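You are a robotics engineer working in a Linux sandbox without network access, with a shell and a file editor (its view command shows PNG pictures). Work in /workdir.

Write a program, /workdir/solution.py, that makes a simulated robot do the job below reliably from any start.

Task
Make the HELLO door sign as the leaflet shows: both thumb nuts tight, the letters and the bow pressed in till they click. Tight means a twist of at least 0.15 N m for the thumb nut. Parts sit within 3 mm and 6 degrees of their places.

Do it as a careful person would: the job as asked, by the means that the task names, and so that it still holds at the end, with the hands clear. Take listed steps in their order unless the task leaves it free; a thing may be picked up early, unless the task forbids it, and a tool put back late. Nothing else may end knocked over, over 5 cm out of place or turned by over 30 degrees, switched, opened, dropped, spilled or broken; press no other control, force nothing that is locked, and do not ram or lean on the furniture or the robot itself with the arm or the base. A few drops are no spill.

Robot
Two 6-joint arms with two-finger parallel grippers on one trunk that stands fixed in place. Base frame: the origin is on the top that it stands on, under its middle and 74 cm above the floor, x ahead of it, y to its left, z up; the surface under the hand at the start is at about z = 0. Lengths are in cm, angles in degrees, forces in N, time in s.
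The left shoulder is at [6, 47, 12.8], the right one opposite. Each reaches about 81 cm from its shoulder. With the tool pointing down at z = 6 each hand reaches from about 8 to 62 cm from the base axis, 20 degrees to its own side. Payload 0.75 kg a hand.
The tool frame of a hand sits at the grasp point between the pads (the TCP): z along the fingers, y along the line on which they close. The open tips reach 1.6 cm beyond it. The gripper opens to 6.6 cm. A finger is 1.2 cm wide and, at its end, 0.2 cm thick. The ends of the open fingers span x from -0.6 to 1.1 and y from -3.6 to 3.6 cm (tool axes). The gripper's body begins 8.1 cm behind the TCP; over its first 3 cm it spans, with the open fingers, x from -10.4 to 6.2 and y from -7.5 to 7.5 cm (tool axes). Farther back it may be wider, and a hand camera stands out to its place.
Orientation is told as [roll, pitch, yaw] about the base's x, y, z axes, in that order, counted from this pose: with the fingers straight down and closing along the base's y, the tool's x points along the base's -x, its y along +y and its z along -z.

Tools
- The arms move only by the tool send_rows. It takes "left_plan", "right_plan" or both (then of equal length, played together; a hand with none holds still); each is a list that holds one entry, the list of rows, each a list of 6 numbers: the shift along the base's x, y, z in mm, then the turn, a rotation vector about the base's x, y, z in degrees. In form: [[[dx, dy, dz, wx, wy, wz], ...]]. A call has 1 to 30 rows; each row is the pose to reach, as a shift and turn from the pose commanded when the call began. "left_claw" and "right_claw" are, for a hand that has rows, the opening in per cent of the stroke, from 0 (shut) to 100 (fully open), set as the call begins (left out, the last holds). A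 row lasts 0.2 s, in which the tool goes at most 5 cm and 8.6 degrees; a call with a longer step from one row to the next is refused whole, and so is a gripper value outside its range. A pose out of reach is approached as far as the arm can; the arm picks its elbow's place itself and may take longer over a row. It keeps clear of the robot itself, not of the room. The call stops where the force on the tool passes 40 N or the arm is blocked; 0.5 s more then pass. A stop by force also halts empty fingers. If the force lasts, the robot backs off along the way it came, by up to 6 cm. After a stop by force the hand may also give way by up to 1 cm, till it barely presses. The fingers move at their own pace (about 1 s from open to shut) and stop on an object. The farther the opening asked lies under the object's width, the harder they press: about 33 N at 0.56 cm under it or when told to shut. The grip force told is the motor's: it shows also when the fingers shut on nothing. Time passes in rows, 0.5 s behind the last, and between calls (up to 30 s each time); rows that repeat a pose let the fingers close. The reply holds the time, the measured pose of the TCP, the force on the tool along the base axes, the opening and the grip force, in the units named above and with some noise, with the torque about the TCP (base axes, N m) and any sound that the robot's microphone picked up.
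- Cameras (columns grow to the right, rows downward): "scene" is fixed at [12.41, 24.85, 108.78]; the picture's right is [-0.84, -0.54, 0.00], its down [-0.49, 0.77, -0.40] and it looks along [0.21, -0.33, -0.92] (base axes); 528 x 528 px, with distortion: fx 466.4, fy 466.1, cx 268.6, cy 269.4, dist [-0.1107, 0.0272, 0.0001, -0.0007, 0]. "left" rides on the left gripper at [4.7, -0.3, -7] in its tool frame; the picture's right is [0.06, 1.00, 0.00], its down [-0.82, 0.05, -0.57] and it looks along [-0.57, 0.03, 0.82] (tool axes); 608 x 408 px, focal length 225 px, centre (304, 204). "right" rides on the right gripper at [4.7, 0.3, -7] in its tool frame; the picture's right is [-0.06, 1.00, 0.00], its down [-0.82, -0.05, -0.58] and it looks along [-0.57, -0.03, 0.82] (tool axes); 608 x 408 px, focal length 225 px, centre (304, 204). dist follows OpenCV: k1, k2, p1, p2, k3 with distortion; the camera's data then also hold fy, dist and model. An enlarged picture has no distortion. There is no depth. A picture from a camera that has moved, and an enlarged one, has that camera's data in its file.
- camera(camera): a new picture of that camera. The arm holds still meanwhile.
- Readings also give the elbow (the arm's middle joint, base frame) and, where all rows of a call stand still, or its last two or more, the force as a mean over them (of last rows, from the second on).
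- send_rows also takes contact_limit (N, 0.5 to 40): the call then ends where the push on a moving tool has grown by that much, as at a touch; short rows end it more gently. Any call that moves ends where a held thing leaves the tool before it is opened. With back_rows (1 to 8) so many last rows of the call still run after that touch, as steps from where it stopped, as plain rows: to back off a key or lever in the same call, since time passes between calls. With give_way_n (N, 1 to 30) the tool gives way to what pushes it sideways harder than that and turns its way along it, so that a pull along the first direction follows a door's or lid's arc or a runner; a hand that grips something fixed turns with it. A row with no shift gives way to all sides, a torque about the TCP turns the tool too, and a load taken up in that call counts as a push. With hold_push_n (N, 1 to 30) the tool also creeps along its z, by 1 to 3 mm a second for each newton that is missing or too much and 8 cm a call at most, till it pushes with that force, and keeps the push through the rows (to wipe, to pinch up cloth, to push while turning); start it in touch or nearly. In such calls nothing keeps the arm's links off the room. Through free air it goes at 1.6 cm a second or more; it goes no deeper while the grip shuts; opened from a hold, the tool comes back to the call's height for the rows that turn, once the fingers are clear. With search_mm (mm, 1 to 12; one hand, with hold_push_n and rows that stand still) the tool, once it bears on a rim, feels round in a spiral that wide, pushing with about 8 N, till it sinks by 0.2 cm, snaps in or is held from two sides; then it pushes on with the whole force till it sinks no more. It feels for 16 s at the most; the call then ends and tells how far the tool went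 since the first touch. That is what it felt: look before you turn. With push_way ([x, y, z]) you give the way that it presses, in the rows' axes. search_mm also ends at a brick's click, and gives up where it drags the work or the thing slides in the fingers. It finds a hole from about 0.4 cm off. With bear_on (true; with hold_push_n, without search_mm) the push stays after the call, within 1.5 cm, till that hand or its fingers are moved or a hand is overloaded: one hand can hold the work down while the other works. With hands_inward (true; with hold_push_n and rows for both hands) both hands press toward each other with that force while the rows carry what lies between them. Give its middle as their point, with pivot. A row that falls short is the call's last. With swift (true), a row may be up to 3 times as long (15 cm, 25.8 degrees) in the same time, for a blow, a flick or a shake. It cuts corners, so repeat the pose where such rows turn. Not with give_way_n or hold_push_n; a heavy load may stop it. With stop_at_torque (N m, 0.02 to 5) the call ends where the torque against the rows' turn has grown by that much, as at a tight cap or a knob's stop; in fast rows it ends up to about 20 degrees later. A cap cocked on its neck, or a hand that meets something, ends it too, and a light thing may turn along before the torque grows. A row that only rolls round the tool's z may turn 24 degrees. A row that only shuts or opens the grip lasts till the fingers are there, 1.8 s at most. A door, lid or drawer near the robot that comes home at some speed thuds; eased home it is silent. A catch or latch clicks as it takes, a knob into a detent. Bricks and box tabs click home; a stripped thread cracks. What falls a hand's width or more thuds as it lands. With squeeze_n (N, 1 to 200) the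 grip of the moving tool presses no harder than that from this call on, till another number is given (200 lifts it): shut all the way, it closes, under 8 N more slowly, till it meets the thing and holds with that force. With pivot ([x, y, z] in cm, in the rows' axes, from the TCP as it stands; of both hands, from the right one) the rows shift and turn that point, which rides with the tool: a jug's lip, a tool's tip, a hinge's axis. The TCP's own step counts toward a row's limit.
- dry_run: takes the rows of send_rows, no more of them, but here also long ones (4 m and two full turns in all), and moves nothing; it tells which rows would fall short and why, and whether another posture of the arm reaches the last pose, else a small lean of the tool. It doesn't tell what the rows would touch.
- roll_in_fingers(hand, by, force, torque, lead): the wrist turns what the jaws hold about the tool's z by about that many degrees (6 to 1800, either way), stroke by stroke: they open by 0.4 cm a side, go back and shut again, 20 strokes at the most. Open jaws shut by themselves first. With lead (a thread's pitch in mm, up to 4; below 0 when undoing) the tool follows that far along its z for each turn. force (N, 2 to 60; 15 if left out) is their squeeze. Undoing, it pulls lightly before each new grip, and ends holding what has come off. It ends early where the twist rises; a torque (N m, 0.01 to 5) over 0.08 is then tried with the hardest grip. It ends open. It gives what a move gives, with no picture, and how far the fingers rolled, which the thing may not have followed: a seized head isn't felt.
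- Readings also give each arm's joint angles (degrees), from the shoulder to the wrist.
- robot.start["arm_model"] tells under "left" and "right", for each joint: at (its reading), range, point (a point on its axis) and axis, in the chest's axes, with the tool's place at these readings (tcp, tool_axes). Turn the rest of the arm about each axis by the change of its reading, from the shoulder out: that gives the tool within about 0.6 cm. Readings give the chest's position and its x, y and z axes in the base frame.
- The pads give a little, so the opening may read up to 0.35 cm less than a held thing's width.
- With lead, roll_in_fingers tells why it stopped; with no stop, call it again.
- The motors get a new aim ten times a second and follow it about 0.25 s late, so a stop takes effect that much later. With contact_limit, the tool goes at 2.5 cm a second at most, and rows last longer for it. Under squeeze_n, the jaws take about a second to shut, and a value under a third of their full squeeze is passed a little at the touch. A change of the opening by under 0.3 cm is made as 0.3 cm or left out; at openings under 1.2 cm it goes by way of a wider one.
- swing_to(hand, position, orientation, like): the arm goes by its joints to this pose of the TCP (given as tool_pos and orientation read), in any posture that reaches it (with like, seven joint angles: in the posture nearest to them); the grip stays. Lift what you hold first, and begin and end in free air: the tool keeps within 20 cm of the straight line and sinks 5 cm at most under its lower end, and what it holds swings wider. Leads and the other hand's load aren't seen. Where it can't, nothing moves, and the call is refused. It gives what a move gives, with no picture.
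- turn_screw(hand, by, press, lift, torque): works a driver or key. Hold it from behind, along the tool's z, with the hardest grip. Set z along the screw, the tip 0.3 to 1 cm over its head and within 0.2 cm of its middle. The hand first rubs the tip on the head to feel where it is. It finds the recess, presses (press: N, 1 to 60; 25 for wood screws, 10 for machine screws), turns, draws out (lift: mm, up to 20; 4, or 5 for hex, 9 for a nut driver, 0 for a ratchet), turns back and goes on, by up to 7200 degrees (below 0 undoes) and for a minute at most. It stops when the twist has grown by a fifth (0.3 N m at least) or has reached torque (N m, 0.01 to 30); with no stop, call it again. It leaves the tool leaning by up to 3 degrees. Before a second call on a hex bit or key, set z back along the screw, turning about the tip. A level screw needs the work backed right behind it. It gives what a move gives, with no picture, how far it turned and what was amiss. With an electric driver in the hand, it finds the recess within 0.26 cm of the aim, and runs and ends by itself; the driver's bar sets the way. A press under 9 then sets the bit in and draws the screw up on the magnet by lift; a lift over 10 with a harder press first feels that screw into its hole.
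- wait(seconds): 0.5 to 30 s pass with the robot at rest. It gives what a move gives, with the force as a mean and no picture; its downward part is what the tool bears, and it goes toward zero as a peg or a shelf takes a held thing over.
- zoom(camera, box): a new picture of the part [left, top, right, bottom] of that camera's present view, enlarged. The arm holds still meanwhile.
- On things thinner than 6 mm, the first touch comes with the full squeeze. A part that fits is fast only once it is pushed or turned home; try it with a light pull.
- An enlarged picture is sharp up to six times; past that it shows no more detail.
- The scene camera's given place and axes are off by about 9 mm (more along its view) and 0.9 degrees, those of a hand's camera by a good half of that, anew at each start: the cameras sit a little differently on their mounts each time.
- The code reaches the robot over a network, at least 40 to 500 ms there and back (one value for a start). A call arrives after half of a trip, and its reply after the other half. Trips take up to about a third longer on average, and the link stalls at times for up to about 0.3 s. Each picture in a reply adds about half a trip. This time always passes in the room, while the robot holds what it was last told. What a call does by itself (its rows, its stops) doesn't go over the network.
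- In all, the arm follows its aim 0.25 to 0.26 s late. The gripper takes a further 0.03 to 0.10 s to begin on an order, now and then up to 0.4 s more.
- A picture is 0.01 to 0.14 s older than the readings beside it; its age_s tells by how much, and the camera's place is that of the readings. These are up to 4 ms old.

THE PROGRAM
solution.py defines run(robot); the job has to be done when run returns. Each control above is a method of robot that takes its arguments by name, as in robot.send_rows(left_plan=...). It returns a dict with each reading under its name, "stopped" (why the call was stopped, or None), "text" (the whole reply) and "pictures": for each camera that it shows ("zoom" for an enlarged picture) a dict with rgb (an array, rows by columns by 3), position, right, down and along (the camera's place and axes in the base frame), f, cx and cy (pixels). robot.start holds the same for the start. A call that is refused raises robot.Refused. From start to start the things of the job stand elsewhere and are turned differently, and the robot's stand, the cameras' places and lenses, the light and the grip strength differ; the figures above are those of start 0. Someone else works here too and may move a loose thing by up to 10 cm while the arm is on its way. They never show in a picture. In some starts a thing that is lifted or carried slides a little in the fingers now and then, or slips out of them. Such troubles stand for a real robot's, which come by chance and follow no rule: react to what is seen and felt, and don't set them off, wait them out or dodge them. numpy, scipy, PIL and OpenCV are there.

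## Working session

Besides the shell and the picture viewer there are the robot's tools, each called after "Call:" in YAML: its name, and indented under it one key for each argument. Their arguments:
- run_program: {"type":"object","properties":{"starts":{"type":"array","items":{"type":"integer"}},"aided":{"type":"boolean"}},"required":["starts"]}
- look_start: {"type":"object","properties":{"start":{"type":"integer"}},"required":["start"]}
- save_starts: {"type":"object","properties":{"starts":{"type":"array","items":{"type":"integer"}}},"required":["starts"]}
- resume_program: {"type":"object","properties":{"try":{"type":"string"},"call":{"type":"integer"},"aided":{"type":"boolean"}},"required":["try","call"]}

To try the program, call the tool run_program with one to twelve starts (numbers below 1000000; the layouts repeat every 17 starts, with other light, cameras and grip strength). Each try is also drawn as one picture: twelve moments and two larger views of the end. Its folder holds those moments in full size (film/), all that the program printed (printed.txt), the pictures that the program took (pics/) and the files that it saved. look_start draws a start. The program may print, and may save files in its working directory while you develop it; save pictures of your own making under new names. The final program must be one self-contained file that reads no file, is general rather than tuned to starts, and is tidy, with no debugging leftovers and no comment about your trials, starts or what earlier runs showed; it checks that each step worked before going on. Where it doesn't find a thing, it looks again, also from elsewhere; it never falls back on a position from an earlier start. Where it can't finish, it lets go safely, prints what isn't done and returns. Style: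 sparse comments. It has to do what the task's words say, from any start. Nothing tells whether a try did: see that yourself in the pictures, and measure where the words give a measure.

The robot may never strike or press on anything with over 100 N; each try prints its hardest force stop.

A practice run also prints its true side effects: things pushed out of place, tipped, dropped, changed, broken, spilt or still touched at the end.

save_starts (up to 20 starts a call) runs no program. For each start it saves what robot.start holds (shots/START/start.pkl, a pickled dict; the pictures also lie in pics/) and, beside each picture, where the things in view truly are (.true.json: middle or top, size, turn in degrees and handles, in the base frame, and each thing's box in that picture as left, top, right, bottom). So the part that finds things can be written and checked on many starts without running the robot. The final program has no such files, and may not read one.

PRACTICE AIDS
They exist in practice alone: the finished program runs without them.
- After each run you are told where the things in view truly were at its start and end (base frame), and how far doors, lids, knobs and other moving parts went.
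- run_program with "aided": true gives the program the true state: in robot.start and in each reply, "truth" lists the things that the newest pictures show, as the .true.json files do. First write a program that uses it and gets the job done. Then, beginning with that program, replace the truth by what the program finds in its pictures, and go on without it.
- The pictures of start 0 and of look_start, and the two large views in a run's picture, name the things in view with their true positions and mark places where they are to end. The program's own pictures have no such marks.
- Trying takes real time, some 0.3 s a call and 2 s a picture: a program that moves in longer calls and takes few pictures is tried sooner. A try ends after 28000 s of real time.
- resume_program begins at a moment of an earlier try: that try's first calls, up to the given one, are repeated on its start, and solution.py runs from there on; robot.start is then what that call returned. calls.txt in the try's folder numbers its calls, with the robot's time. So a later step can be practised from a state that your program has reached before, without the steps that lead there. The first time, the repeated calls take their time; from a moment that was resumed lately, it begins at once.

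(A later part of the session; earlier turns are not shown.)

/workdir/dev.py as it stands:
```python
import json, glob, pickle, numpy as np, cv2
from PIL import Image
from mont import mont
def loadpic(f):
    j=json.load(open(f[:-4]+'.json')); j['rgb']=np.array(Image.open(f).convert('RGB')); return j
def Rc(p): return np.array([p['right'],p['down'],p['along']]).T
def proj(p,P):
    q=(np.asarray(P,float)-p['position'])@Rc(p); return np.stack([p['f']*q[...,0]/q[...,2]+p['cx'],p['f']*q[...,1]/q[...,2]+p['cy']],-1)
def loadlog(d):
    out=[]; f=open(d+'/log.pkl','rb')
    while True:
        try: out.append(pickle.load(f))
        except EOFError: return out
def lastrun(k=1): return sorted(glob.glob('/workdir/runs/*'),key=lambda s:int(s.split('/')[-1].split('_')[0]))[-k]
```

```bash
cd /workdir; python3 - <<'E' | cut -c1-400
from ident import *
seen=set()
for d in ('runs/005_start0','runs/005_start1','runs/005_start2'):
    L=loadlog(d)
    for n,kw,r in L[1:]:
        if n!='send_rows': continue
        ex=[l for l in r['text'].split('\n') if l.split(':')[0] not in r or l.split(':')[0] not in L[0][2]]
        ex=[l for l in ex if 'allow a turn' not in l]
        if ex: print(r['stopped'],ex,r['right_joint angles'])
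        seen|=set(r)
    for i,(n,kw,r) in enumerate(L[1:]):
        if n=='send_rows' and 'right_plan' in kw and np.linalg.norm(kw['right_plan'][0][-1][3:])>100:
            print(np.round(kw['right_plan'][0][-1]),len(kw['right_plan'][0]),round(r['time']-pt,1),pq,r['right_joint angles'])
        if n=='send_rows': pt=r['time'];pq=r['right_joint angles']
print(seen)
E
```

```text
None ['left_mean force: [0.07, -0.19, 0.09]', 'right_mean force: [-4.61, -7.35, -0.13]'] [55.1, 15.2, 0.0, 97.1, 0.1, 68.1, 24.5]
None ['left_mean force: [0.2, -0.58, 0.14]', 'right_mean force: [-3.43, -5.6, 0.35]'] [55.1, 15.2, 0.0, 97.0, 0.1, 68.1, 24.5]
None ['left_mean force: [0.3, -0.11, -0.17]', 'right_mean force: [-3.13, -4.68, 0.42]'] [55.3, 15.5, 0.0, 96.7, 0.0, 68.2, 24.7]
None ['left_mean force: [-0.01, -0.16, 0.07]', 'right_mean force: [-0.91, -0.93, 1.48]'] [55.3, 15.5, 0.0, 96.7, 0.0, 68.1, 24.7]
None ['left_mean force: [0.15, -0.32, -0.13]', 'right_mean force: [-4.35, -5.47, -0.65]'] [55.2, 15.6, 0.0, 96.6, 0.2, 68.1, 24.7]
None ['left_mean force: [0.27, -0.16, 0.16]', 'right_mean force: [-2.95, -4.31, -0.49]'] [55.3, 15.6, 0.0, 96.5, 0.1, 68.2, 24.8]
None ['left_mean force: [0.38, -0.09, 0.26]', 'right_mean force: [-3.8, -2.89, -4.22]'] [37.3, 25.0, 0.0, 80.7, 6.3, 69.6, -68.8]
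None ['left_mean force: [0.14, -0.08, -0.36]', 'right_mean force: [1.34, 0.56, -2.81]'] [37.3, 25.0, 0.0, 80.6, 6.3, 69.6, -67.9]
None ['left_mean force: [0.1, 0.34, -0.12]', 'right_mean force: [8.61, 6.23, -1.63]'] [38.7, 23.2, 0.0, 80.9, 3.5, 70.8, -67.2]
None ['left_mean force: [0.3, -0.21, -0.06]', 'right_mean force: [9.05, 7.7, -0.53]'] [38.6, 23.2, 0.0, 81.2, 3.0, 70.9, -68.0]
None ['left_mean force: [0.1, 0.01, 0.13]', 'right_mean force: [8.47, 7.36, 1.17]'] [38.6, 23.1, 0.0, 81.3, 2.8, 70.7, -68.0]
None ['left_mean force: [0.33, 0.31, 0.04]', 'right_mean force: [10.0, 7.3, 0.09]'] [38.9, 22.8, 0.0, 82.3, 2.3, 70.1, -66.9]
None ['left_mean force: [0.01, -0.03, -0.2]', 'right_mean force: [7.91, 9.74, 1.51]'] [53.3, 27.2, 0.0, 72.4, 2.9, 85.0, -87.6]
None ['left_mean force: [0.22, -0.05, -0.18]', 'right_mean force: [-2.94, -4.57, -4.22]'] [54.0, 27.1, 0.0, 72.1, 2.8, 85.5, -86.8]
None ['left_mean force: [0.1, -0.27, -0.09]', 'right_mean force: [1.73, 2.45, -1.83]'] [54.6, 27.1, 0.0, 72.0, 1.9, 86.0, -86.2]
None ['left_mean force: [0.29, 0.19, 0.29]', 'right_mean force: [-4.87, -6.03, -4.13]'] [53.7, 27.1, 0.0, 71.2, 2.1, 86.8, -86.6]
None ['left_mean force: [0.25, 0.07, 0.2]', 'right_mean force: [6.75, 8.54, 0.16]'] [53.7, 26.2, 0.0, 71.1, 3.7, 86.2, -85.5]
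None ['left_mean force: [1.24, 0.31, 1.01]', 'right_mean force: [-0.69, -0.92, -5.18]'] [54.0, 26.1, 0.0, 70.6, 3.3, 87.2, -85.1]
None ['left_mean force: [0.95, 0.16, 0.88]', 'right_mean force: [0.38, 0.37, -4.67]'] [49.7, 12.7, 0.0, 95.8, 1.7, 70.2, 32.1]
None ['left_mean force: [1.17, 0.31, 1.1]', 'right_mean force: [-4.29, -4.35, -3.55]'] [48.8, 12.7, 0.0, 93.6, 1.8, 71.2, 32.1]
None ['left_mean force: [0.63, 0.65, 0.36]', 'right_mean force: [-7.12, -7.34, -3.07]'] [46.2, 13.6, 0.0, 86.6, 2.1, 75.7, 27.7]
None ['left_mean force: [0.86, -0.23, 0.67]', 'right_mean force: [-7.44, -6.75, -3.79]'] [45.1, 13.6, 0.0, 86.0, 3.1, 77.5, 27.0]
None ['left_mean force: [0.8, 0.23, 0.44]', 'right_mean force: [-6.24, -6.96, -1.67]'] [45.4, 14.3, 0.0, 85.9, 3.1, 77.2, 27.1]
None ['left_mean force: [0.54, 0.08, 0.34]', 'right_mean force: [8.52, 8.34, 1.75]'] [46.2, 12.5, 0.0, 88.4, 3.1, 74.9, 29.7]
None ['left_mean force: [0.59, 0.33, 0.3]', 'right_mean force: [-2.53, -3.42, -4.27]'] [46.4, 25.7, 0.0, 65.2, -8.9, 94.5, 54.8]
None ['left_mean force: [0.52, -0.07, 0.33]', 'right_mean force: [-5.69, -6.56, -4.99]'] [46.9, 25.7, 0.0, 64.4, -9.2, 95.0, 55.0]
None ['left_mean force: [0.19, 0.07, 0.01]', 'right_mean force: [-6.15, -6.1, -2.64]'] [44.4, 25.6, 0.0, 64.2, -8.4, 94.7, 50.6]
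None ['left_mean force: [0.23, -0.26, 0.28]', 'right_mean force: [-9.26, -8.37, -4.08]'] [43.2, 25.9, 0.0, 62.9, -7.6, 94.7, 49.4]
None ['left_mean force: [0.71, 0.0, 0.04]', 'right_mean force: [-9.85, -9.95, -5.25]'] [43.2, 27.0, 0.0, 60.1, -6.3, 95.9, 49.7]
None ['left_mean force: [0.0, 0.38, -0.09]', 'right_mean force: [-11.2, -9.57, -5.53]'] [42.8, 29.4, 0.0, 55.3, -5.8, 99.6, 49.6]
None ['left_mean force: [0.04, 0.33, -0.03]', 'right_mean force: [2.23, 3.53, -2.37]'] [51.3, 26.1, 0.0, 77.1, 0.0, 84.7, -5.3]
None ['left_mean force: [0.16, 0.18, 0.15]', 'right_mean force: [-6.12, -7.11, -1.73]'] [50.2, 26.1, 0.0, 74.9, 1.5, 85.0, -7.2]
None ['left_mean force: [0.26, -0.02, 0.35]', 'right_mean force: [8.66, 9.95, 0.14]'] [51.5, 25.6, 0.0, 79.3, 1.3, 81.5, -6.7]
None ['left_mean force: [0.31, 0.16, 0.03]', 'right_mean force: [4.9, 6.14, -0.73]'] [51.6, 25.6, 0.0, 79.4, 0.9, 81.2, -6.5]
None ['left_mean force: [0.31, -0.02, 0.03]', 'right_mean force: [-2.42, -2.24, -4.51]'] [50.9, 25.5, 0.0, 77.4, 3.8, 84.2, -9.8]
None ['left_mean force: [0.3, -0.12, -0.11]', 'right_mean force: [8.53, 10.08, 0.02]'] [49.2, 24.4, 0.0, 81.3, 2.6, 81.9, -10.2]
None ['left_mean force: [0.06, 0.15, -0.02]', 'right_mean force: [-1.22, -0.08, -4.01]'] [36.0, 20.0, 0.0, 84.5, 4.6, 82.3, -106.9]
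None ['left_mean force: [0.24, 0.21, 0.05]', 'right_mean force: [0.63, -0.16, -4.09]'] [36.5, 20.0, 0.0, 84.4, 4.9, 82.6, -106.0]
None ['left_mean force: [-0.06, 0.03, -0.2]', 'right_mean force: [-5.85, -3.74, -3.52]'] [36.3, 19.9, 0.0, 83.3, 3.8, 83.3, -105.6]
None ['left_mean force: [-0.13, 0.01, 0.29]', 'right_mean force: [10.16, 7.32, 0.85]'] [34.0, 19.4, 0.0, 85.1, 6.1, 82.8, -108.7]
None ['left_mean force: [0.13, -0.01, -0.17]', 'right_mean force: [5.72, 4.01, -2.27]'] [33.6, 19.3, 0.0, 85.1, 7.0, 82.9, -109.7]
None ['left_mean force: [0.15, 0.22, -0.1]', 'right_mean force: [-4.08, -2.32, -3.92]'] [33.6, 19.3, 0.0, 84.8, 7.0, 82.9, -109.8]
None ['left_mean force: [0.17, 0.03, 0.03]', 'right_mean force: [5.25, 7.35, 0.68]'] [57.9, 13.0, 0.0, 97.7, -12.6, 69.2, -38.7]
None ['left_mean force: [0.21, -0.17, -0.09]', 'right_mean force: [-1.08, -1.24, 0.13]'] [57.7, 13.0, 0.0, 97.7, -12.7, 69.5, -38.4]
None ['left_mean force: [0.07, 0.08, -0.59]', 'right_mean force: [-4.49, -7.13, -2.16]'] [57.7, 13.0, 0.0, 97.7, -12.7, 69.8, -38.9]
None ['left_mean force: [0.18, -0.21, 0.31]', 'right_mean force: [-4.29, -8.53, -1.81]'] [60.2, 13.4, 0.0, 96.5, -14.3, 71.5, -35.8]
None ['left_mean force: [0.04, 0.07, 0.21]', 'right_mean force: [-5.1, -8.07, -2.02]'] [60.0, 13.9, 0.0, 95.7, -14.1, 71.6, -36.6]
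None ['left_mean force: [-0.03, 0.04, 0.06]', 'right_mean force: [-3.84, -6.3, 0.34]'] [59.9, 14.0, 0.0, 95.7, -13.9, 71.6, -37.7]
None ['left_mean force: [0.18, 0.23, -0.22]', 'right_mean force: [-10.52, -15.57, -3.36]'] [56.0, 47.0, 0.0, 42.5, -8.3, 96.3, 27.0]
None ['left_mean force: [-0.04, 0.1, -0.05]', 'right_mean force: [-9.13, -12.91, -2.05]'] [55.9, 47.9, 0.0, 41.8, -8.3, 96.4, 26.5]
None ['left_mean force: [0.27, 0.1, -0.13]', 'right_mean force: [4.94, 7.43, 2.46]'] [55.8, 48.0, 0.0, 43.7, -9.1, 93.8, 24.8]
None ['left_mean force: [0.12, -0.19, -0.03]', 'right_mean force: [5.62, 9.65, 3.08]'] [55.6, 48.0, 0.0, 43.9, -9.1, 93.7, 24.8]
None ['left_mean force: [-0.12, -0.08, -0.01]', 'right_mean force: [-7.06, -10.9, -2.75]'] [55.6, 47.9, 0.0, 43.6, -9.5, 94.1, 24.8]
None ['left_mean force: [0.18, 0.04, -0.28]', 'right_mean force: [7.22, 11.31, 1.71]'] [54.9, 48.0, 0.0, 44.8, -10.0, 93.3, 23.2]
None ['left_mean force: [0.24, -0.1, 0.08]', 'right_mean force: [6.6, 9.35, 1.18]'] [54.8, 12.0, 0.0, 90.6, -5.4, 78.6, 120.1]
None ['left_mean force: [-0.07, 0.0, -0.25]', 'right_mean force: [1.21, 2.12, -2.31]'] [54.8, 12.0, 0.0, 90.7, -5.4, 78.6, 120.0]
None ['left_mean force: [-0.16, 0.03, -0.28]', 'right_mean force: [-3.83, -7.07, -3.54]'] [55.4, 12.0, 0.0, 88.8, -5.0, 80.5, 120.3]
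None ['left_mean force: [-0.1, -0.08, 0.0]', 'right_mean force: [-4.41, -7.43, -3.61]'] [55.6, 12.0, 0.0, 88.6, -5.0, 80.7, 120.4]
None ['left_mean force: [0.13, 0.02, -0.47]', 'right_mean force: [-4.81, -9.17, -3.64]'] [58.6, 12.6, 0.0, 86.2, -6.8, 82.7, 123.0]
None ['left_mean force: [0.23, 0.09, -0.02]', 'right_mean force: [-4.99, -8.94, -3.26]'] [60.1, 12.9, 0.0, 86.1, -6.7, 83.7, 123.0]
None ['left_mean force: [-0.06, -0.18, -0.06]', 'right_mean force: [0.93, 0.02, 3.82]'] [42.2, 21.2, 0.0, 84.4, 10.7, 80.1, 34.7]
None ['left_mean force: [-0.09, -0.16, 0.33]', 'right_mean force: [-6.11, -5.95, -1.25]'] [42.4, 21.5, 0.0, 84.4, 10.7, 80.3, 35.5]
None ['left_mean force: [0.04, -0.06, 0.23]', 'right_mean force: [6.31, 5.05, 1.5]'] [42.7, 21.5, 0.0, 86.5, 10.2, 78.4, 36.0]
None ['left_mean force: [0.03, -0.19, -0.03]', 'right_mean force: [0.55, -0.55, -1.83]'] [42.7, 21.5, 0.0, 86.5, 10.0, 78.4, 36.1]
None ['left_mean force: [-0.25, 0.05, 0.01]', 'right_mean force: [-6.07, -6.43, -1.21]'] [43.6, 21.5, 0.0, 86.0, 10.6, 78.1, 37.1]
None ['left_mean force: [-0.03, 0.31, -0.07]', 'right_mean force: [4.24, 3.4, 2.72]'] [44.4, 21.5, 0.0, 86.3, 9.8, 76.9, 38.9]
None ['left_mean force: [0.5, -0.11, 0.03]', 'right_mean force: [-9.41, -12.2, -3.88]'] [51.3, 35.8, 0.0, 53.1, 2.3, 93.6, 151.5]
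None ['left_mean force: [-0.23, -0.12, -0.07]', 'right_mean force: [-10.66, -13.25, -4.75]'] [51.5, 38.3, 0.0, 48.8, 2.5, 95.7, 151.4]
None ['left_mean force: [-0.02, 0.51, 0.21]', 'right_mean force: [-10.77, -13.94, -4.86]'] [51.7, 38.8, 0.0, 47.6, 2.4, 96.9, 150.3]
None ['left_mean force: [0.13, -0.06, 0.02]', 'right_mean force: [-11.33, -14.55, -4.76]'] [52.1, 42.3, 0.0, 43.7, 3.8, 99.2, 151.3]
None ['left_mean force: [-0.05, 0.12, 0.1]', 'right_mean force: [7.65, 9.93, 0.24]'] [52.0, 42.5, 0.0, 48.6, 3.7, 95.0, 151.8]
None ['left_mean force: [0.07, -0.03, -0.06]', 'right_mean force: [4.21, 5.78, -1.09]'] [51.6, 42.4, 0.0, 48.7, 3.7, 94.8, 151.8]
None ['right hand out of reach, approached as far as the arm can: row 14 (row 14: the arm is stretched; short by 0.3 cm and 8.0 degrees)'] [48.7, 59.9, 0.0, 13.1, 0.2, 120.1, 48.7]
None ['right hand out of reach, approached as far as the arm can: row 1 (row 1: the arm is stretched; short by 0.4 cm and 2.0 degrees)'] [48.9, 59.9, 0.0, 14.1, -0.6, 120.1, 48.8]
None ['left_mean force: [0.15, -0.27, 0.11]', 'right_mean force: [-3.45, -3.99, -0.05]'] [48.9, 59.5, 0.0, 15.1, -1.0, 119.8, 48.4]
None ['left_mean force: [0.19, -0.18, 0.45]', 'right_mean force: [13.75, 16.1, 1.55]'] [48.8, 54.6, 0.0, 29.7, -0.5, 110.7, 47.3]
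None ['left_mean force: [-0.17, -0.12, 0.11]', 'right_mean force: [-11.47, -13.24, -3.76]'] [48.8, 54.4, 0.0, 24.9, -1.3, 114.0, 46.8]
None ['left_mean force: [0.19, 0.21, 0.05]', 'right_mean force: [-5.24, -6.0, -0.56]'] [48.8, 58.6, 0.0, 17.1, -1.2, 118.2, 46.3]
None ['left_mean force: [0.27, 0.12, -0.03]', 'right_mean force: [-5.97, -6.27, -0.73]'] [48.4, 58.8, 0.0, 16.0, -1.5, 119.0, 44.7]
None ['left_mean force: [-0.16, -0.19, 0.04]', 'right_mean force: [-1.27, -0.69, -4.95]'] [38.5, 15.4, 0.0, 97.1, 4.5, 63.2, 58.9]
None ['left_mean force: [0.16, 0.14, 0.17]', 'right_mean force: [2.01, 1.26, -3.88]'] [38.6, 15.4, 0.0, 97.1, 4.5, 63.2, 59.1]
None ['left_mean force: [-0.01, -0.11, -0.32]', 'right_mean force: [0.44, -0.21, -5.71]'] [39.4, 15.2, 0.0, 96.9, 4.1, 63.3, 59.6]
None ['left_mean force: [-0.07, 0.02, -0.23]', 'right_mean force: [5.82, 4.44, -0.72]'] [40.0, 15.1, 0.0, 96.9, 3.6, 62.6, 60.7]
None ['left_mean force: [-0.02, -0.03, -0.06]', 'right_mean force: [1.29, 1.27, -3.53]'] [39.8, 15.1, 0.0, 96.9, 3.8, 63.5, 60.8]
None ['left_mean force: [-0.03, -0.13, 0.03]', 'right_mean force: [-3.0, -3.18, -2.93]'] [39.9, 15.1, 0.0, 96.4, 3.4, 63.5, 61.5]
None ['left_mean force: [0.08, 0.09, -0.13]', 'right_mean force: [0.36, 0.8, -1.8]'] [49.7, 45.1, 0.0, 35.7, 1.3, 102.3, 148.9]
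None ['left_mean force: [0.2, -0.1, -0.07]', 'right_mean force: [-12.28, -15.34, -5.75]'] [50.5, 46.8, 0.0, 31.0, -0.2, 104.7, 148.8]
None ['left_mean force: [-0.08, -0.09, -0.02]', 'right_mean force: [6.4, 7.81, 3.94]'] [50.9, 47.0, 0.0, 32.0, -0.5, 103.4, 148.8]
None ['left_mean force: [-0.05, -0.18, 0.26]', 'right_mean force: [11.28, 13.65, 4.22]'] [49.9, 47.1, 0.0, 33.7, 0.0, 103.0, 148.0]
None ['left_mean force: [0.34, -0.08, 0.07]', 'right_mean force: [14.98, 17.24, 3.74]'] [50.0, 46.7, 0.0, 35.8, 0.0, 101.3, 148.0]
None ['left_mean force: [0.03, 0.04, 0.11]', 'right_mean force: [14.79, 17.37, 4.22]'] [50.3, 46.2, 0.0, 36.2, 0.0, 101.3, 148.0]
None ['left_mean force: [-6.27, 13.33, -2.44]', 'right_mean force: [6.47, 2.27, 2.21]'] [14.7, -9.5, 0.0, 92.9, 1.9, 100.5, 15.1]
None ['left_mean force: [-5.53, 11.17, -1.86]', 'right_mean force: [5.64, 1.93, 1.55]'] [14.6, -9.5, 0.0, 92.9, 1.9, 100.5, 15.1]
None ['left_mean force: [-5.2, 10.67, -1.85]', 'right_mean force: [5.1, 1.61, 1.39]'] [14.6, -9.6, 0.0, 93.0, 1.9, 100.5, 15.1]
None ['left_mean force: [-1.8, 4.27, 0.06]', 'right_mean force: [4.57, 1.53, 0.84]'] [14.6, -9.6, 0.0, 93.0, 1.9, 100.5, 15.1]
None ['left_mean force: [-1.21, 2.25, 0.53]', 'right_mean force: [4.26, 1.33, 0.87]'] [14.6, -9.7, 0.0, 93.0, 1.9, 100.6, 15.1]
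None ['left_mean force: [-1.9, 3.68, 0.28]', 'right_mean force: [3.7, 1.23, 0.69]'] [14.6, -9.7, 0.0, 93.0, 1.9, 100.6, 15.1]
[  -5.  -73.  -35.   -1.    2. -122.] 17 4.4 [54.0, 26.1, 0.0, 70.6, 3.3, 87.2, -85.1] [49.9, 12.9, 0.0, 96.3, 1.3, 70.2, 32.4]
[  29.   68.   44.  -14.   -0. -101.] 14 3.8 [44.4, 21.5, 0.0, 86.3, 9.8, 76.9, 38.9] [50.3, 33.7, 0.0, 56.9, 2.9, 92.1, 148.9]
[ 48. -31.  -7.   6.  16. 145.] 20 3.8 [51.6, 42.4, 0.0, 48.7, 3.7, 94.8, 151.8] [48.7, 59.9, 0.0, 13.1, 0.2, 120.1, 48.7]
None ['left_mean force: [-0.55, 0.44, 0.08]', 'right_mean force: [-4.14, -5.5, 0.16]'] [54.3, 15.6, 0.0, 97.1, 0.1, 68.1, 23.6]
None ['left_mean force: [-0.52, 0.24, 0.12]', 'right_mean force: [-4.09, -6.46, -0.73]'] [54.3, 15.7, 0.0, 97.0, 0.1, 68.1, 23.6]
None ['left_mean force: [-0.31, 0.22, 0.26]', 'right_mean force: [-3.4, -4.78, -0.28]'] [54.3, 15.7, 0.0, 96.9, 0.1, 68.1, 23.6]
None ['left_mean force: [-0.31, 0.21, 0.17]', 'right_mean force: [-2.83, -3.85, 0.38]'] [54.3, 15.7, 0.0, 96.8, 0.1, 68.1, 23.6]
None ['left_mean force: [-0.38, 0.29, -0.06]', 'right_mean force: [-3.18, -4.77, -0.31]'] [54.3, 15.8, 0.0, 96.8, 0.1, 68.1, 23.6]
None ['left_mean force: [0.39, 0.15, -0.17]', 'right_mean force: [-3.2, -4.48, -0.18]'] [54.3, 15.8, 0.0, 96.7, 0.1, 68.1, 23.6]
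None ['right hand out of reach, approached as far as the arm can: row 15 (row 15: joint 3 at its end (1 is at the shoulder); short by 0.7 cm and 4.0 degrees)'] [53.1, 58.5, 0.0, 18.5, -2.8, 111.6, 132.5]
None ['left_mean force: [0.33, 0.14, 0.13]', 'right_mean force: [11.23, 15.89, 0.74]'] [53.0, 56.0, 0.0, 27.5, -2.6, 107.4, 133.3]
None ['left_mean force: [0.26, -0.05, 0.12]', 'right_mean force: [-6.07, -7.19, -0.34]'] [52.1, 60.7, 0.0, 15.8, -2.3, 115.4, 133.1]
None ['left_mean force: [0.37, 0.02, -0.26]', 'right_mean force: [-0.47, -1.31, -3.56]'] [52.5, 64.5, 0.0, 11.2, -1.6, 116.2, 135.7]
None ['right hand out of reach, approached as far as the arm can: row 2 (row 2: the arm is stretched; short by 0.3 cm and 0.0 degrees)'] [52.6, 62.3, 0.0, 13.5, -1.4, 115.2, 135.9]
None ['left_mean force: [0.29, 0.06, -0.06]', 'right_mean force: [11.25, 14.97, 0.76]'] [53.1, 56.5, 0.0, 27.6, -2.1, 107.2, 136.0]
None ['left_mean force: [0.27, 0.42, -0.27]', 'right_mean force: [-2.28, -2.4, -3.2]'] [53.1, 56.2, 0.0, 27.7, -2.2, 106.9, 135.6]
None ['left_mean force: [0.51, -0.09, -0.06]', 'right_mean force: [7.4, 7.05, 0.16]'] [47.0, 8.1, 0.0, 101.9, 7.1, 68.3, 126.0]
< truncated lines 115-197 >
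...8, 1.1, -1.38]'] [16.0, -11.9, 0.0, 99.9, 0.4, 92.9, 16.3]
None ['left_mean force: [-5.02, 10.31, -1.54]', 'right_mean force: [2.35, 1.17, -0.95]'] [16.0, -11.9, 0.0, 99.8, 0.4, 92.9, 16.3]
None ['left_mean force: [-4.05, 8.28, -0.46]', 'right_mean force: [2.44, 0.98, -0.92]'] [16.0, -12.0, 0.0, 99.8, 0.4, 92.9, 16.3]
[ 114.  109.   24.  -10.   -7. -130.] 18 3.9 [54.3, 15.8, 0.0, 96.7, 0.1, 68.1, 23.6] [53.1, 58.5, 0.0, 18.5, -2.8, 111.6, 132.5]
[   5.    3.   34.   -9.  -10. -129.] 18 2.1 [47.7, 9.3, 0.0, 99.8, 7.1, 70.2, 128.4] [51.0, 7.4, 0.0, 100.6, -0.7, 69.2, 175.0]
[ 34.  54. -53.   1.  14. 111.] 16 4.1 [51.3, 4.7, 0.0, 98.0, -2.4, 72.7, 175.5] [48.6, 30.3, 0.0, 69.0, 6.5, 94.2, 61.8]
[  7. -40. -33.  16.   2. 104.] 15 3.9 [53.4, 32.5, 0.0, 61.0, 7.2, 94.3, 93.0] [51.0, 29.2, 0.0, 75.3, 5.2, 85.1, -15.5]
[ -42. -146.  -74.   -4.   10. -113.] 16 4.2 [55.7, 34.4, 0.0, 49.9, -1.8, 93.5, -52.0] [44.5, 14.3, 0.0, 98.5, 6.2, 74.1, 47.2]
[ 68. -35.  23.   2. -15. 154.] 21 5.1 [53.6, 31.2, 0.0, 65.5, 9.2, 80.6, 75.1] [49.1, 36.2, 0.0, 53.8, -0.7, 89.5, -82.1]
None ['left_mean force: [2.22, 0.06, 2.31]', 'right_mean force: [-4.5, -6.93, 0.09]'] [54.8, 15.2, 0.0, 97.0, -0.2, 67.7, 24.4]
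None ['left_mean force: [1.61, -0.11, 1.96]', 'right_mean force: [-3.92, -6.29, -0.1]'] [54.8, 15.3, 0.0, 96.9, -0.3, 67.7, 24.4]
None ['left_mean force: [1.54, -0.36, 1.41]', 'right_mean force: [-2.22, -3.5, 1.16]'] [54.9, 15.3, 0.0, 96.9, -0.4, 67.5, 25.0]
None ['left_mean force: [1.25, -0.13, 1.07]', 'right_mean force: [-4.57, -5.91, -0.97]'] [54.9, 15.3, 0.0, 96.8, -0.4, 67.5, 25.0]
None ['left_mean force: [1.0, -0.19, 0.91]', 'right_mean force: [-2.48, -3.27, 0.85]'] [54.9, 15.4, 0.0, 96.7, -0.4, 67.5, 25.0]
None ['left_mean force: [1.13, -0.28, 0.79]', 'right_mean force: [0.13, -0.01, -0.34]'] [54.9, 15.4, 0.0, 96.7, -0.6, 67.5, 25.1]
None ['right hand out of reach, approached as far as the arm can: row 8 (row 8: the arm is stretched; short by 1.6 cm and 6.0 degrees)'] [49.4, 57.6, 0.0, 16.2, -0.3, 115.2, 71.4]
None ['left_mean force: [0.5, 0.26, 0.37]', 'right_mean force: [-2.49, -2.69, 0.49]'] [49.3, 58.1, 0.0, 15.2, -0.3, 115.8, 71.5]
None ['left_mean force: [0.7, -0.43, 0.59]', 'right_mean force: [13.25, 15.46, 1.63]'] [48.7, 52.7, 0.0, 30.3, -1.3, 107.4, 71.5]
None ['left_mean force: [0.3, -0.28, 0.32]', 'right_mean force: [13.78, 15.23, 2.09]'] [47.7, 47.5, 0.0, 40.0, -0.8, 101.8, 70.3]
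None ['left_mean force: [0.76, -0.1, 0.64]', 'right_mean force: [5.11, 5.77, -1.22]'] [47.7, 47.4, 0.0, 40.1, -0.8, 101.6, 70.6]
None ['left_mean force: [0.41, 0.21, 0.49]', 'right_mean force: [-12.36, -12.4, -3.64]'] [46.7, 48.7, 0.0, 33.7, 0.5, 104.0, 69.7]
None ['left_mean force: [0.46, -0.27, -0.03]', 'right_mean force: [14.01, 14.69, 0.88]'] [47.6, 47.8, 0.0, 42.9, 0.7, 96.4, 69.7]
None ['left_mean force: [0.01, -0.11, 0.12]', 'right_mean force: [9.98, 8.06, 1.64]'] [38.1, 18.8, 0.0, 78.7, 6.0, 77.9, 20.6]
None ['left_mean force: [0.57, -0.18, 0.06]', 'right_mean force: [-6.03, -4.18, -3.34]'] [38.1, 18.8, 0.0, 73.8, 6.0, 81.3, 20.6]
None ['left_mean force: [0.09, -0.31, 0.01]', 'right_mean force: [3.93, 3.23, 2.35]'] [38.1, 18.8, 0.0, 73.9, 5.8, 81.3, 20.6]
None ['left_mean force: [0.48, -0.13, 0.3]', 'right_mean force: [-9.1, -6.57, -3.83]'] [37.9, 21.4, 0.0, 67.5, 6.9, 84.7, 20.6]
None ['left_mean force: [0.2, 0.01, 0.32]', 'right_mean force: [1.05, 0.87, 3.75]'] [37.9, 21.4, 0.0, 68.6, 7.3, 81.2, 20.4]
None ['left_mean force: [0.36, -0.06, 0.13]', 'right_mean force: [0.45, 0.25, 3.2]'] [38.0, 21.9, 0.0, 68.8, 6.8, 79.3, 20.3]
None ['left_mean force: [0.3, 0.0, 0.0]', 'right_mean force: [-7.52, -5.04, -2.14]'] [37.0, 21.1, 0.0, 82.4, 8.5, 74.5, 52.8]
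None ['left_mean force: [0.3, -0.21, 0.0]', 'right_mean force: [1.15, 0.52, 2.37]'] [37.0, 21.2, 0.0, 82.4, 8.2, 74.2, 52.8]
None ['left_mean force: [0.21, -0.17, 0.0]', 'right_mean force: [-1.33, -0.94, 2.74]'] [37.0, 21.4, 0.0, 82.4, 8.3, 74.0, 52.8]
None ['left_mean force: [0.52, -0.21, 0.16]', 'right_mean force: [-5.01, -3.24, 0.54]'] [37.0, 21.7, 0.0, 82.4, 9.0, 73.7, 52.7]
None ['left_mean force: [0.46, -0.01, 0.32]', 'right_mean force: [-0.63, 0.06, 1.73]'] [36.6, 21.8, 0.0, 82.4, 9.0, 73.3, 52.2]
None ['left_mean force: [0.18, 0.09, 0.26]', 'right_mean force: [2.23, 1.52, 1.74]'] [36.6, 21.8, 0.0, 82.4, 9.0, 73.3, 52.1]
None ['left_mean force: [0.34, -0.23, -0.01]', 'right_mean force: [8.63, 6.94, 0.47]'] [39.9, 21.3, 0.0, 84.4, 7.7, 70.3, -1.4]
None ['left_mean force: [0.04, -0.18, -0.26]', 'right_mean force: [9.4, 7.52, -0.03]'] [40.4, 21.0, 0.0, 84.7, 7.7, 70.2, -1.2]
None ['left_mean force: [0.2, 0.08, -0.12]', 'right_mean force: [8.68, 7.44, -0.03]'] [40.4, 19.4, 0.0, 87.3, 7.2, 68.0, -2.1]
None ['left_mean force: [0.36, -0.12, -0.18]', 'right_mean force: [-0.33, -0.77, -3.74]'] [40.8, 19.4, 0.0, 86.9, 7.0, 67.9, -2.1]
None ['left_mean force: [0.4, -0.35, -0.04]', 'right_mean force: [1.99, 1.11, -4.57]'] [40.9, 19.4, 0.0, 86.8, 6.7, 68.8, -2.1]
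None ['left_mean force: [0.31, 0.3, -0.05]', 'right_mean force: [7.66, 6.12, -0.36]'] [41.5, 19.1, 0.0, 86.8, 6.4, 68.5, -2.0]
None ['left_mean force: [0.07, 0.06, 0.6]', 'right_mean force: [-7.49, -7.13, -3.59]'] [45.5, 18.4, 0.0, 76.0, -6.6, 87.1, 94.0]
None ['left_mean force: [0.13, -0.11, 0.09]', 'right_mean force: [1.6, 2.06, 3.06]'] [45.0, 18.4, 0.0, 76.4, -6.6, 86.4, 93.7]
None ['left_mean force: [0.08, 0.16, 0.04]', 'right_mean force: [0.22, 0.93, 1.76]'] [45.0, 18.4, 0.0, 77.6, -7.4, 85.0, 93.8]
None ['left_mean force: [0.17, 0.18, -0.07]', 'right_mean force: [-7.47, -6.99, -3.34]'] [44.8, 18.5, 0.0, 76.5, -7.2, 85.8, 92.5]
None ['left_mean force: [0.09, -0.02, 0.12]', 'right_mean force: [-7.1, -6.88, -3.01]'] [44.7, 18.9, 0.0, 76.4, -7.2, 86.3, 92.1]
None ['left_mean force: [0.22, 0.06, 0.2]', 'right_mean force: [4.82, 4.06, 2.87]'] [44.9, 18.9, 0.0, 77.6, -7.2, 85.5, 92.1]
None ['left_mean force: [0.06, -0.25, 0.02]', 'right_mean force: [7.89, 7.74, 0.59]'] [43.6, 15.2, 0.0, 90.7, -6.2, 73.5, 109.2]
None ['left_mean force: [-0.01, -0.19, -0.37]', 'right_mean force: [7.23, 6.56, -0.83]'] [44.6, 14.9, 0.0, 91.3, -7.1, 73.6, 112.9]
None ['left_mean force: [-0.02, 0.2, -0.07]', 'right_mean force: [2.42, 1.67, -3.3]'] [45.4, 14.9, 0.0, 91.3, -7.1, 74.0, 113.7]
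None ['left_mean force: [-0.26, 0.08, 0.1]', 'right_mean force: [7.16, 7.95, 0.42]'] [45.2, 13.5, 0.0, 92.0, -7.6, 73.8, 113.7]
None ['left_mean force: [0.15, 0.17, -0.06]', 'right_mean force: [5.29, 5.97, 0.73]'] [45.1, 13.5, 0.0, 92.0, -7.8, 73.3, 113.7]
None ['left_mean force: [0.32, -0.04, 0.2]', 'right_mean force: [7.89, 7.32, 0.19]'] [45.2, 13.3, 0.0, 93.0, -8.2, 73.0, 114.5]
None ['left_mean force: [0.02, 0.08, 0.1]', 'right_mean force: [3.32, 5.64, 1.97]'] [54.6, 23.3, 0.0, 78.7, -3.1, 84.0, 68.6]
None ['left_mean force: [0.22, -0.12, -0.4]', 'right_mean force: [-0.69, -0.7, -1.39]'] [54.6, 23.3, 0.0, 78.7, -3.1, 83.9, 68.6]
None ['left_mean force: [0.0, 0.23, -0.06]', 'right_mean force: [-1.92, -2.81, -0.71]'] [54.6, 23.3, 0.0, 78.7, -3.0, 83.7, 68.1]
None ['left_mean force: [0.22, -0.19, 0.12]', 'right_mean force: [1.77, 2.14, 1.33]'] [54.6, 23.3, 0.0, 79.1, -3.0, 83.2, 68.1]
None ['left_mean force: [0.38, 0.25, -0.05]', 'right_mean force: [3.5, 4.7, 2.27]'] [54.6, 23.3, 0.0, 79.5, -3.4, 82.8, 67.9]
None ['left_mean force: [-0.09, -0.18, -0.06]', 'right_mean force: [-4.92, -8.08, -0.42]'] [56.3, 23.8, 0.0, 79.1, -4.3, 81.7, 69.9]
None ['left_mean force: [0.1, -0.14, -0.08]', 'right_mean force: [-7.56, -8.39, -2.69]'] [49.2, 25.1, 0.0, 72.8, -6.9, 90.2, -9.3]
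None ['left_mean force: [0.21, -0.12, -0.27]', 'right_mean force: [-8.09, -8.25, -2.52]'] [48.6, 26.3, 0.0, 70.4, -7.0, 91.2, -10.0]
None ['left_mean force: [-0.09, -0.11, -0.16]', 'right_mean force: [-3.38, -4.37, -0.46]'] [48.6, 26.5, 0.0, 70.4, -7.1, 91.2, -10.7]
None ['left_mean force: [-0.08, 0.08, 0.04]', 'right_mean force: [-0.6, 0.11, 2.5]'] [48.3, 26.6, 0.0, 70.4, -6.8, 91.2, -11.0]
None ['left_mean force: [0.11, -0.03, -0.27]', 'right_mean force: [4.93, 5.25, 2.23]'] [48.2, 26.6, 0.0, 72.5, -6.8, 89.8, -10.4]
None ['left_mean force: [0.22, 0.33, 0.05]', 'right_mean force: [5.15, 6.33, 2.19]'] [48.0, 26.5, 0.0, 73.9, -5.7, 88.2, -10.6]
None ['right hand out of reach, approached as far as the arm can: row 14 (row 14: the arm is stretched; short by 0.5 cm and 4.0 degrees)'] [50.3, 60.1, 0.0, 14.3, -3.1, 110.6, 93.6]
None ['left_mean force: [0.2, 0.0, 0.04]', 'right_mean force: [-2.46, -3.17, 1.19]'] [50.4, 60.8, 0.0, 13.0, -2.6, 111.0, 95.0]
None ['left_mean force: [0.02, 0.01, 0.01]', 'right_mean force: [13.29, 15.88, 0.48]'] [50.9, 53.1, 0.0, 34.4, -1.3, 98.2, 97.5]
None ['left_mean force: [0.05, -0.04, -0.05]', 'right_mean force: [-6.39, -8.06, -3.66]'] [51.4, 53.2, 0.0, 29.1, -1.6, 102.7, 97.7]
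None ['left_mean force: [0.04, -0.18, 0.05]', 'right_mean force: [11.67, 14.76, 1.74]'] [51.4, 53.1, 0.0, 32.4, -2.4, 101.1, 97.7]
None ['left_mean force: [0.07, -0.08, 0.06]', 'right_mean force: [10.63, 12.86, 0.71]'] [51.4, 53.1, 0.0, 33.0, -2.4, 100.9, 98.1]
None ['left_mean force: [0.0, -0.08, 0.01]', 'right_mean force: [-3.7, -5.29, -4.07]'] [51.5, 53.0, 0.0, 31.8, -2.4, 101.3, 98.2]
None ['left_mean force: [0.21, 0.26, -0.11]', 'right_mean force: [7.33, 9.55, 0.96]'] [53.5, 20.0, 0.0, 80.5, -4.9, 83.6, -43.1]
None ['left_mean force: [0.1, 0.26, -0.25]', 'right_mean force: [6.96, 9.45, 0.85]'] [53.5, 19.7, 0.0, 81.0, -4.9, 82.5, -41.8]
None ['left_mean force: [0.09, 0.03, 0.05]', 'right_mean force: [6.84, 9.77, 1.36]'] [53.4, 19.3, 0.0, 81.7, -4.8, 82.1, -41.8]
None ['left_mean force: [-0.17, 0.2, 0.11]', 'right_mean force: [4.13, 4.89, -2.51]'] [53.8, 18.9, 0.0, 81.8, -4.9, 83.2, -41.5]
None ['left_mean force: [0.08, -0.01, -0.32]', 'right_mean force: [6.04, 7.98, -0.14]'] [54.2, 18.8, 0.0, 81.8, -5.0, 83.2, -40.6]
None ['left_mean force: [0.46, -0.04, 0.03]', 'right_mean force: [6.48, 8.86, -0.01]'] [56.9, 16.8, 0.0, 82.9, -6.6, 83.5, -38.2]
None ['right hand out of reach, approached as far as the arm can: row 18 (row 18: joint 6 at its end (1 is at the shoulder); short by 0.2 cm and 6.0 degrees)'] [57.0, 21.4, 0.0, 76.0, -2.9, 81.9, -175.1]
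None ['left_mean force: [-0.13, -0.24, -0.14]', 'right_mean force: [-5.22, -9.61, -2.91]'] [58.8, 23.3, 0.0, 71.6, -3.0, 84.5, -175.1]
None ['left_mean force: [0.03, 0.05, 0.1]', 'right_mean force: [-6.04, -9.56, -3.76]'] [58.1, 23.5, 0.0, 70.5, -3.0, 86.3, -175.3]
None ['left_mean force: [0.09, -0.01, 0.02]', 'right_mean force: [-5.96, -9.85, -3.25]'] [58.1, 23.6, 0.0, 70.2, -3.0, 86.6, -175.3]
None ['left_mean force: [-0.07, 0.08, 0.02]', 'right_mean force: [5.84, 9.48, 2.35]'] [58.8, 23.5, 0.0, 72.0, -2.7, 85.6, -174.6]
None ['left_mean force: [0.0, 0.35, 0.06]', 'right_mean force: [5.57, 8.78, 2.08]'] [58.9, 23.5, 0.0, 72.2, -2.7, 85.3, -174.5]
None ['left_mean force: [0.15, 0.06, -0.03]', 'right_mean force: [2.78, 3.62, -1.33]'] [59.2, 23.5, 0.0, 72.2, -2.7, 85.3, -173.2]
None ['left_mean force: [0.01, -0.07, -0.37]', 'right_mean force: [4.22, 2.97, -2.93]'] [44.2, 5.9, 0.0, 101.3, 3.4, 72.2, -60.8]
None ['left_mean force: [-0.09, 0.02, 0.21]', 'right_mean force: [-3.46, -3.0, -3.6]'] [44.2, 5.8, 0.0, 99.7, 3.0, 74.3, -60.3]
None ['left_mean force: [0.04, 0.26, 0.25]', 'right_mean force: [1.19, -0.2, 3.3]'] [44.8, 6.0, 0.0, 99.9, -0.2, 72.4, -59.8]
None ['left_mean force: [0.09, -0.1, -0.03]', 'right_mean force: [4.17, 4.39, 0.52]'] [44.2, 6.0, 0.0, 100.0, -0.1, 72.5, -60.4]
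None ['left_mean force: [-0.07, -0.07, 0.17]', 'right_mean force: [-2.72, -3.23, -3.46]'] [45.6, 6.0, 0.0, 97.2, -0.8, 76.7, -60.2]
None ['left_mean force: [-0.02, 0.25, 0.2]', 'right_mean force: [-2.05, -2.12, -2.88]'] [45.6, 6.0, 0.0, 97.2, -0.8, 77.3, -60.7]
None ['left_mean force: [0.23, 0.19, -0.03]', 'right_mean force: [-6.82, -8.12, -3.3]'] [48.6, 20.3, 0.0, 74.7, 6.0, 74.6, -98.4]
None ['left_mean force: [-0.18, 0.13, -0.21]', 'right_mean force: [2.57, 3.43, 3.2]'] [48.3, 20.4, 0.0, 76.0, 5.9, 73.2, -98.8]
None ['left_mean force: [0.13, 0.26, -0.28]', 'right_mean force: [0.66, 1.13, 3.66]'] [47.2, 20.8, 0.0, 76.5, 6.2, 71.8, -101.8]
None ['left_mean force: [-0.16, 0.26, -0.1]', 'right_mean force: [1.27, 0.78, 3.68]'] [47.3, 21.2, 0.0, 77.6, 6.0, 69.6, -100.9]
None ['left_mean force: [0.31, -0.14, 0.19]', 'right_mean force: [-0.36, -1.13, 2.6]'] [48.4, 21.4, 0.0, 77.7, 5.6, 69.4, -99.8]
None ['left_mean force: [-0.12, -0.02, 0.14]', 'right_mean force: [7.8, 8.44, 0.22]'] [48.4, 21.2, 0.0, 80.9, 3.8, 68.0, -100.4]
None ['left_mean force: [-0.27, 0.45, -0.12]', 'right_mean force: [1.02, 1.78, 3.36]'] [58.6, 25.0, 0.0, 68.1, -10.2, 84.0, -16.3]
None ['left_mean force: [0.17, 0.02, -0.17]', 'right_mean force: [-5.96, -10.48, -3.66]'] [58.9, 28.3, 0.0, 61.9, -11.0, 88.0, -16.5]
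None ['left_mean force: [-0.24, -0.25, 0.04]', 'right_mean force: [-6.28, -11.05, -3.88]'] [58.9, 29.1, 0.0, 61.0, -11.0, 88.1, -16.5]
None ['left_mean force: [0.08, -0.2, 0.2]', 'right_mean force: [2.61, 4.08, 2.67]'] [59.1, 29.1, 0.0, 62.2, -10.9, 86.9, -16.4]
None ['left_mean force: [-0.04, -0.15, -0.06]', 'right_mean force: [0.91, 2.35, 1.06]'] [58.8, 29.1, 0.0, 62.2, -10.9, 86.9, -16.6]
None ['left_mean force: [-0.14, 0.01, -0.06]', 'right_mean force: [-2.42, -3.75, -2.0]'] [58.8, 29.1, 0.0, 62.1, -10.7, 87.6, -16.8]
None ['left_mean force: [-6.5, 13.74, -2.75]', 'right_mean force: [5.73, 1.85, 1.36]'] [16.6, -12.0, 0.0, 98.5, -1.0, 94.3, 16.3]
None ['left_mean force: [-3.57, 7.66, -0.58]', 'right_mean force: [4.95, 1.66, 0.75]'] [16.6, -12.0, 0.0, 98.5, -1.0, 94.3, 16.3]
None ['left_mean force: [-5.38, 10.96, -1.97]', 'right_mean force: [4.55, 1.37, 0.87]'] [16.6, -12.0, 0.0, 98.6, -0.9, 94.4, 16.3]
None ['left_mean force: [-2.75, 5.05, -0.41]', 'right_mean force: [4.24, 1.41, 0.62]'] [16.6, -12.1, 0.0, 98.6, -0.9, 94.4, 16.3]
None ['left_mean force: [-0.72, 1.76, 1.14]', 'right_mean force: [4.07, 1.07, 0.4]'] [16.6, -12.1, 0.0, 98.6, -0.9, 94.4, 16.3]
None ['left_mean force: [-1.86, 3.23, 0.34]', 'right_mean force: [3.86, 0.86, 0.33]'] [16.6, -12.2, 0.0, 98.6, -0.9, 94.4, 16.3]
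[  53.  118.  -18.    2.  -14. -114.] 16 3.5 [48.0, 26.5, 0.0, 73.9, -5.7, 88.2, -10.6] [50.3, 60.1, 0.0, 14.3, -3.1, 110.6, 93.6]
[-74. -85.  42.  -4.  10. 144.] 20 4.7 [51.5, 53.0, 0.0, 31.8, -2.4, 101.3, 98.2] [53.2, 20.7, 0.0, 79.6, -5.2, 83.9, -43.9]
[ 14.  52. -16.  -9.   9. 175.] 23 4.3 [56.9, 16.8, 0.0, 82.9, -6.6, 83.5, -38.2] [57.0, 21.4, 0.0, 76.0, -2.9, 81.9, -175.1]
[  21. -127.  -25.    6.    7. -129.] 18 4.3 [59.2, 23.5, 0.0, 72.2, -2.7, 85.3, -173.2] [43.9, 6.5, 0.0, 101.3, 3.8, 71.5, -60.8]
{'left_opening', 'left_joint angles', 'left_ft_force', 'right_opening', 'right_ft_force', 'right_orientation', 'left_finger_force', 'stopped', 'time', 'pictures', 'right_tool_pos', 'right hand out of reach, approached as far as the arm can', 'right_joint angles', 'text', 'left_elbow', 'chest position', 'left_tool_pos', 'right_wrist_torque', 'left_mean force', 'right_mean force', 'chest axes', 'lef
```

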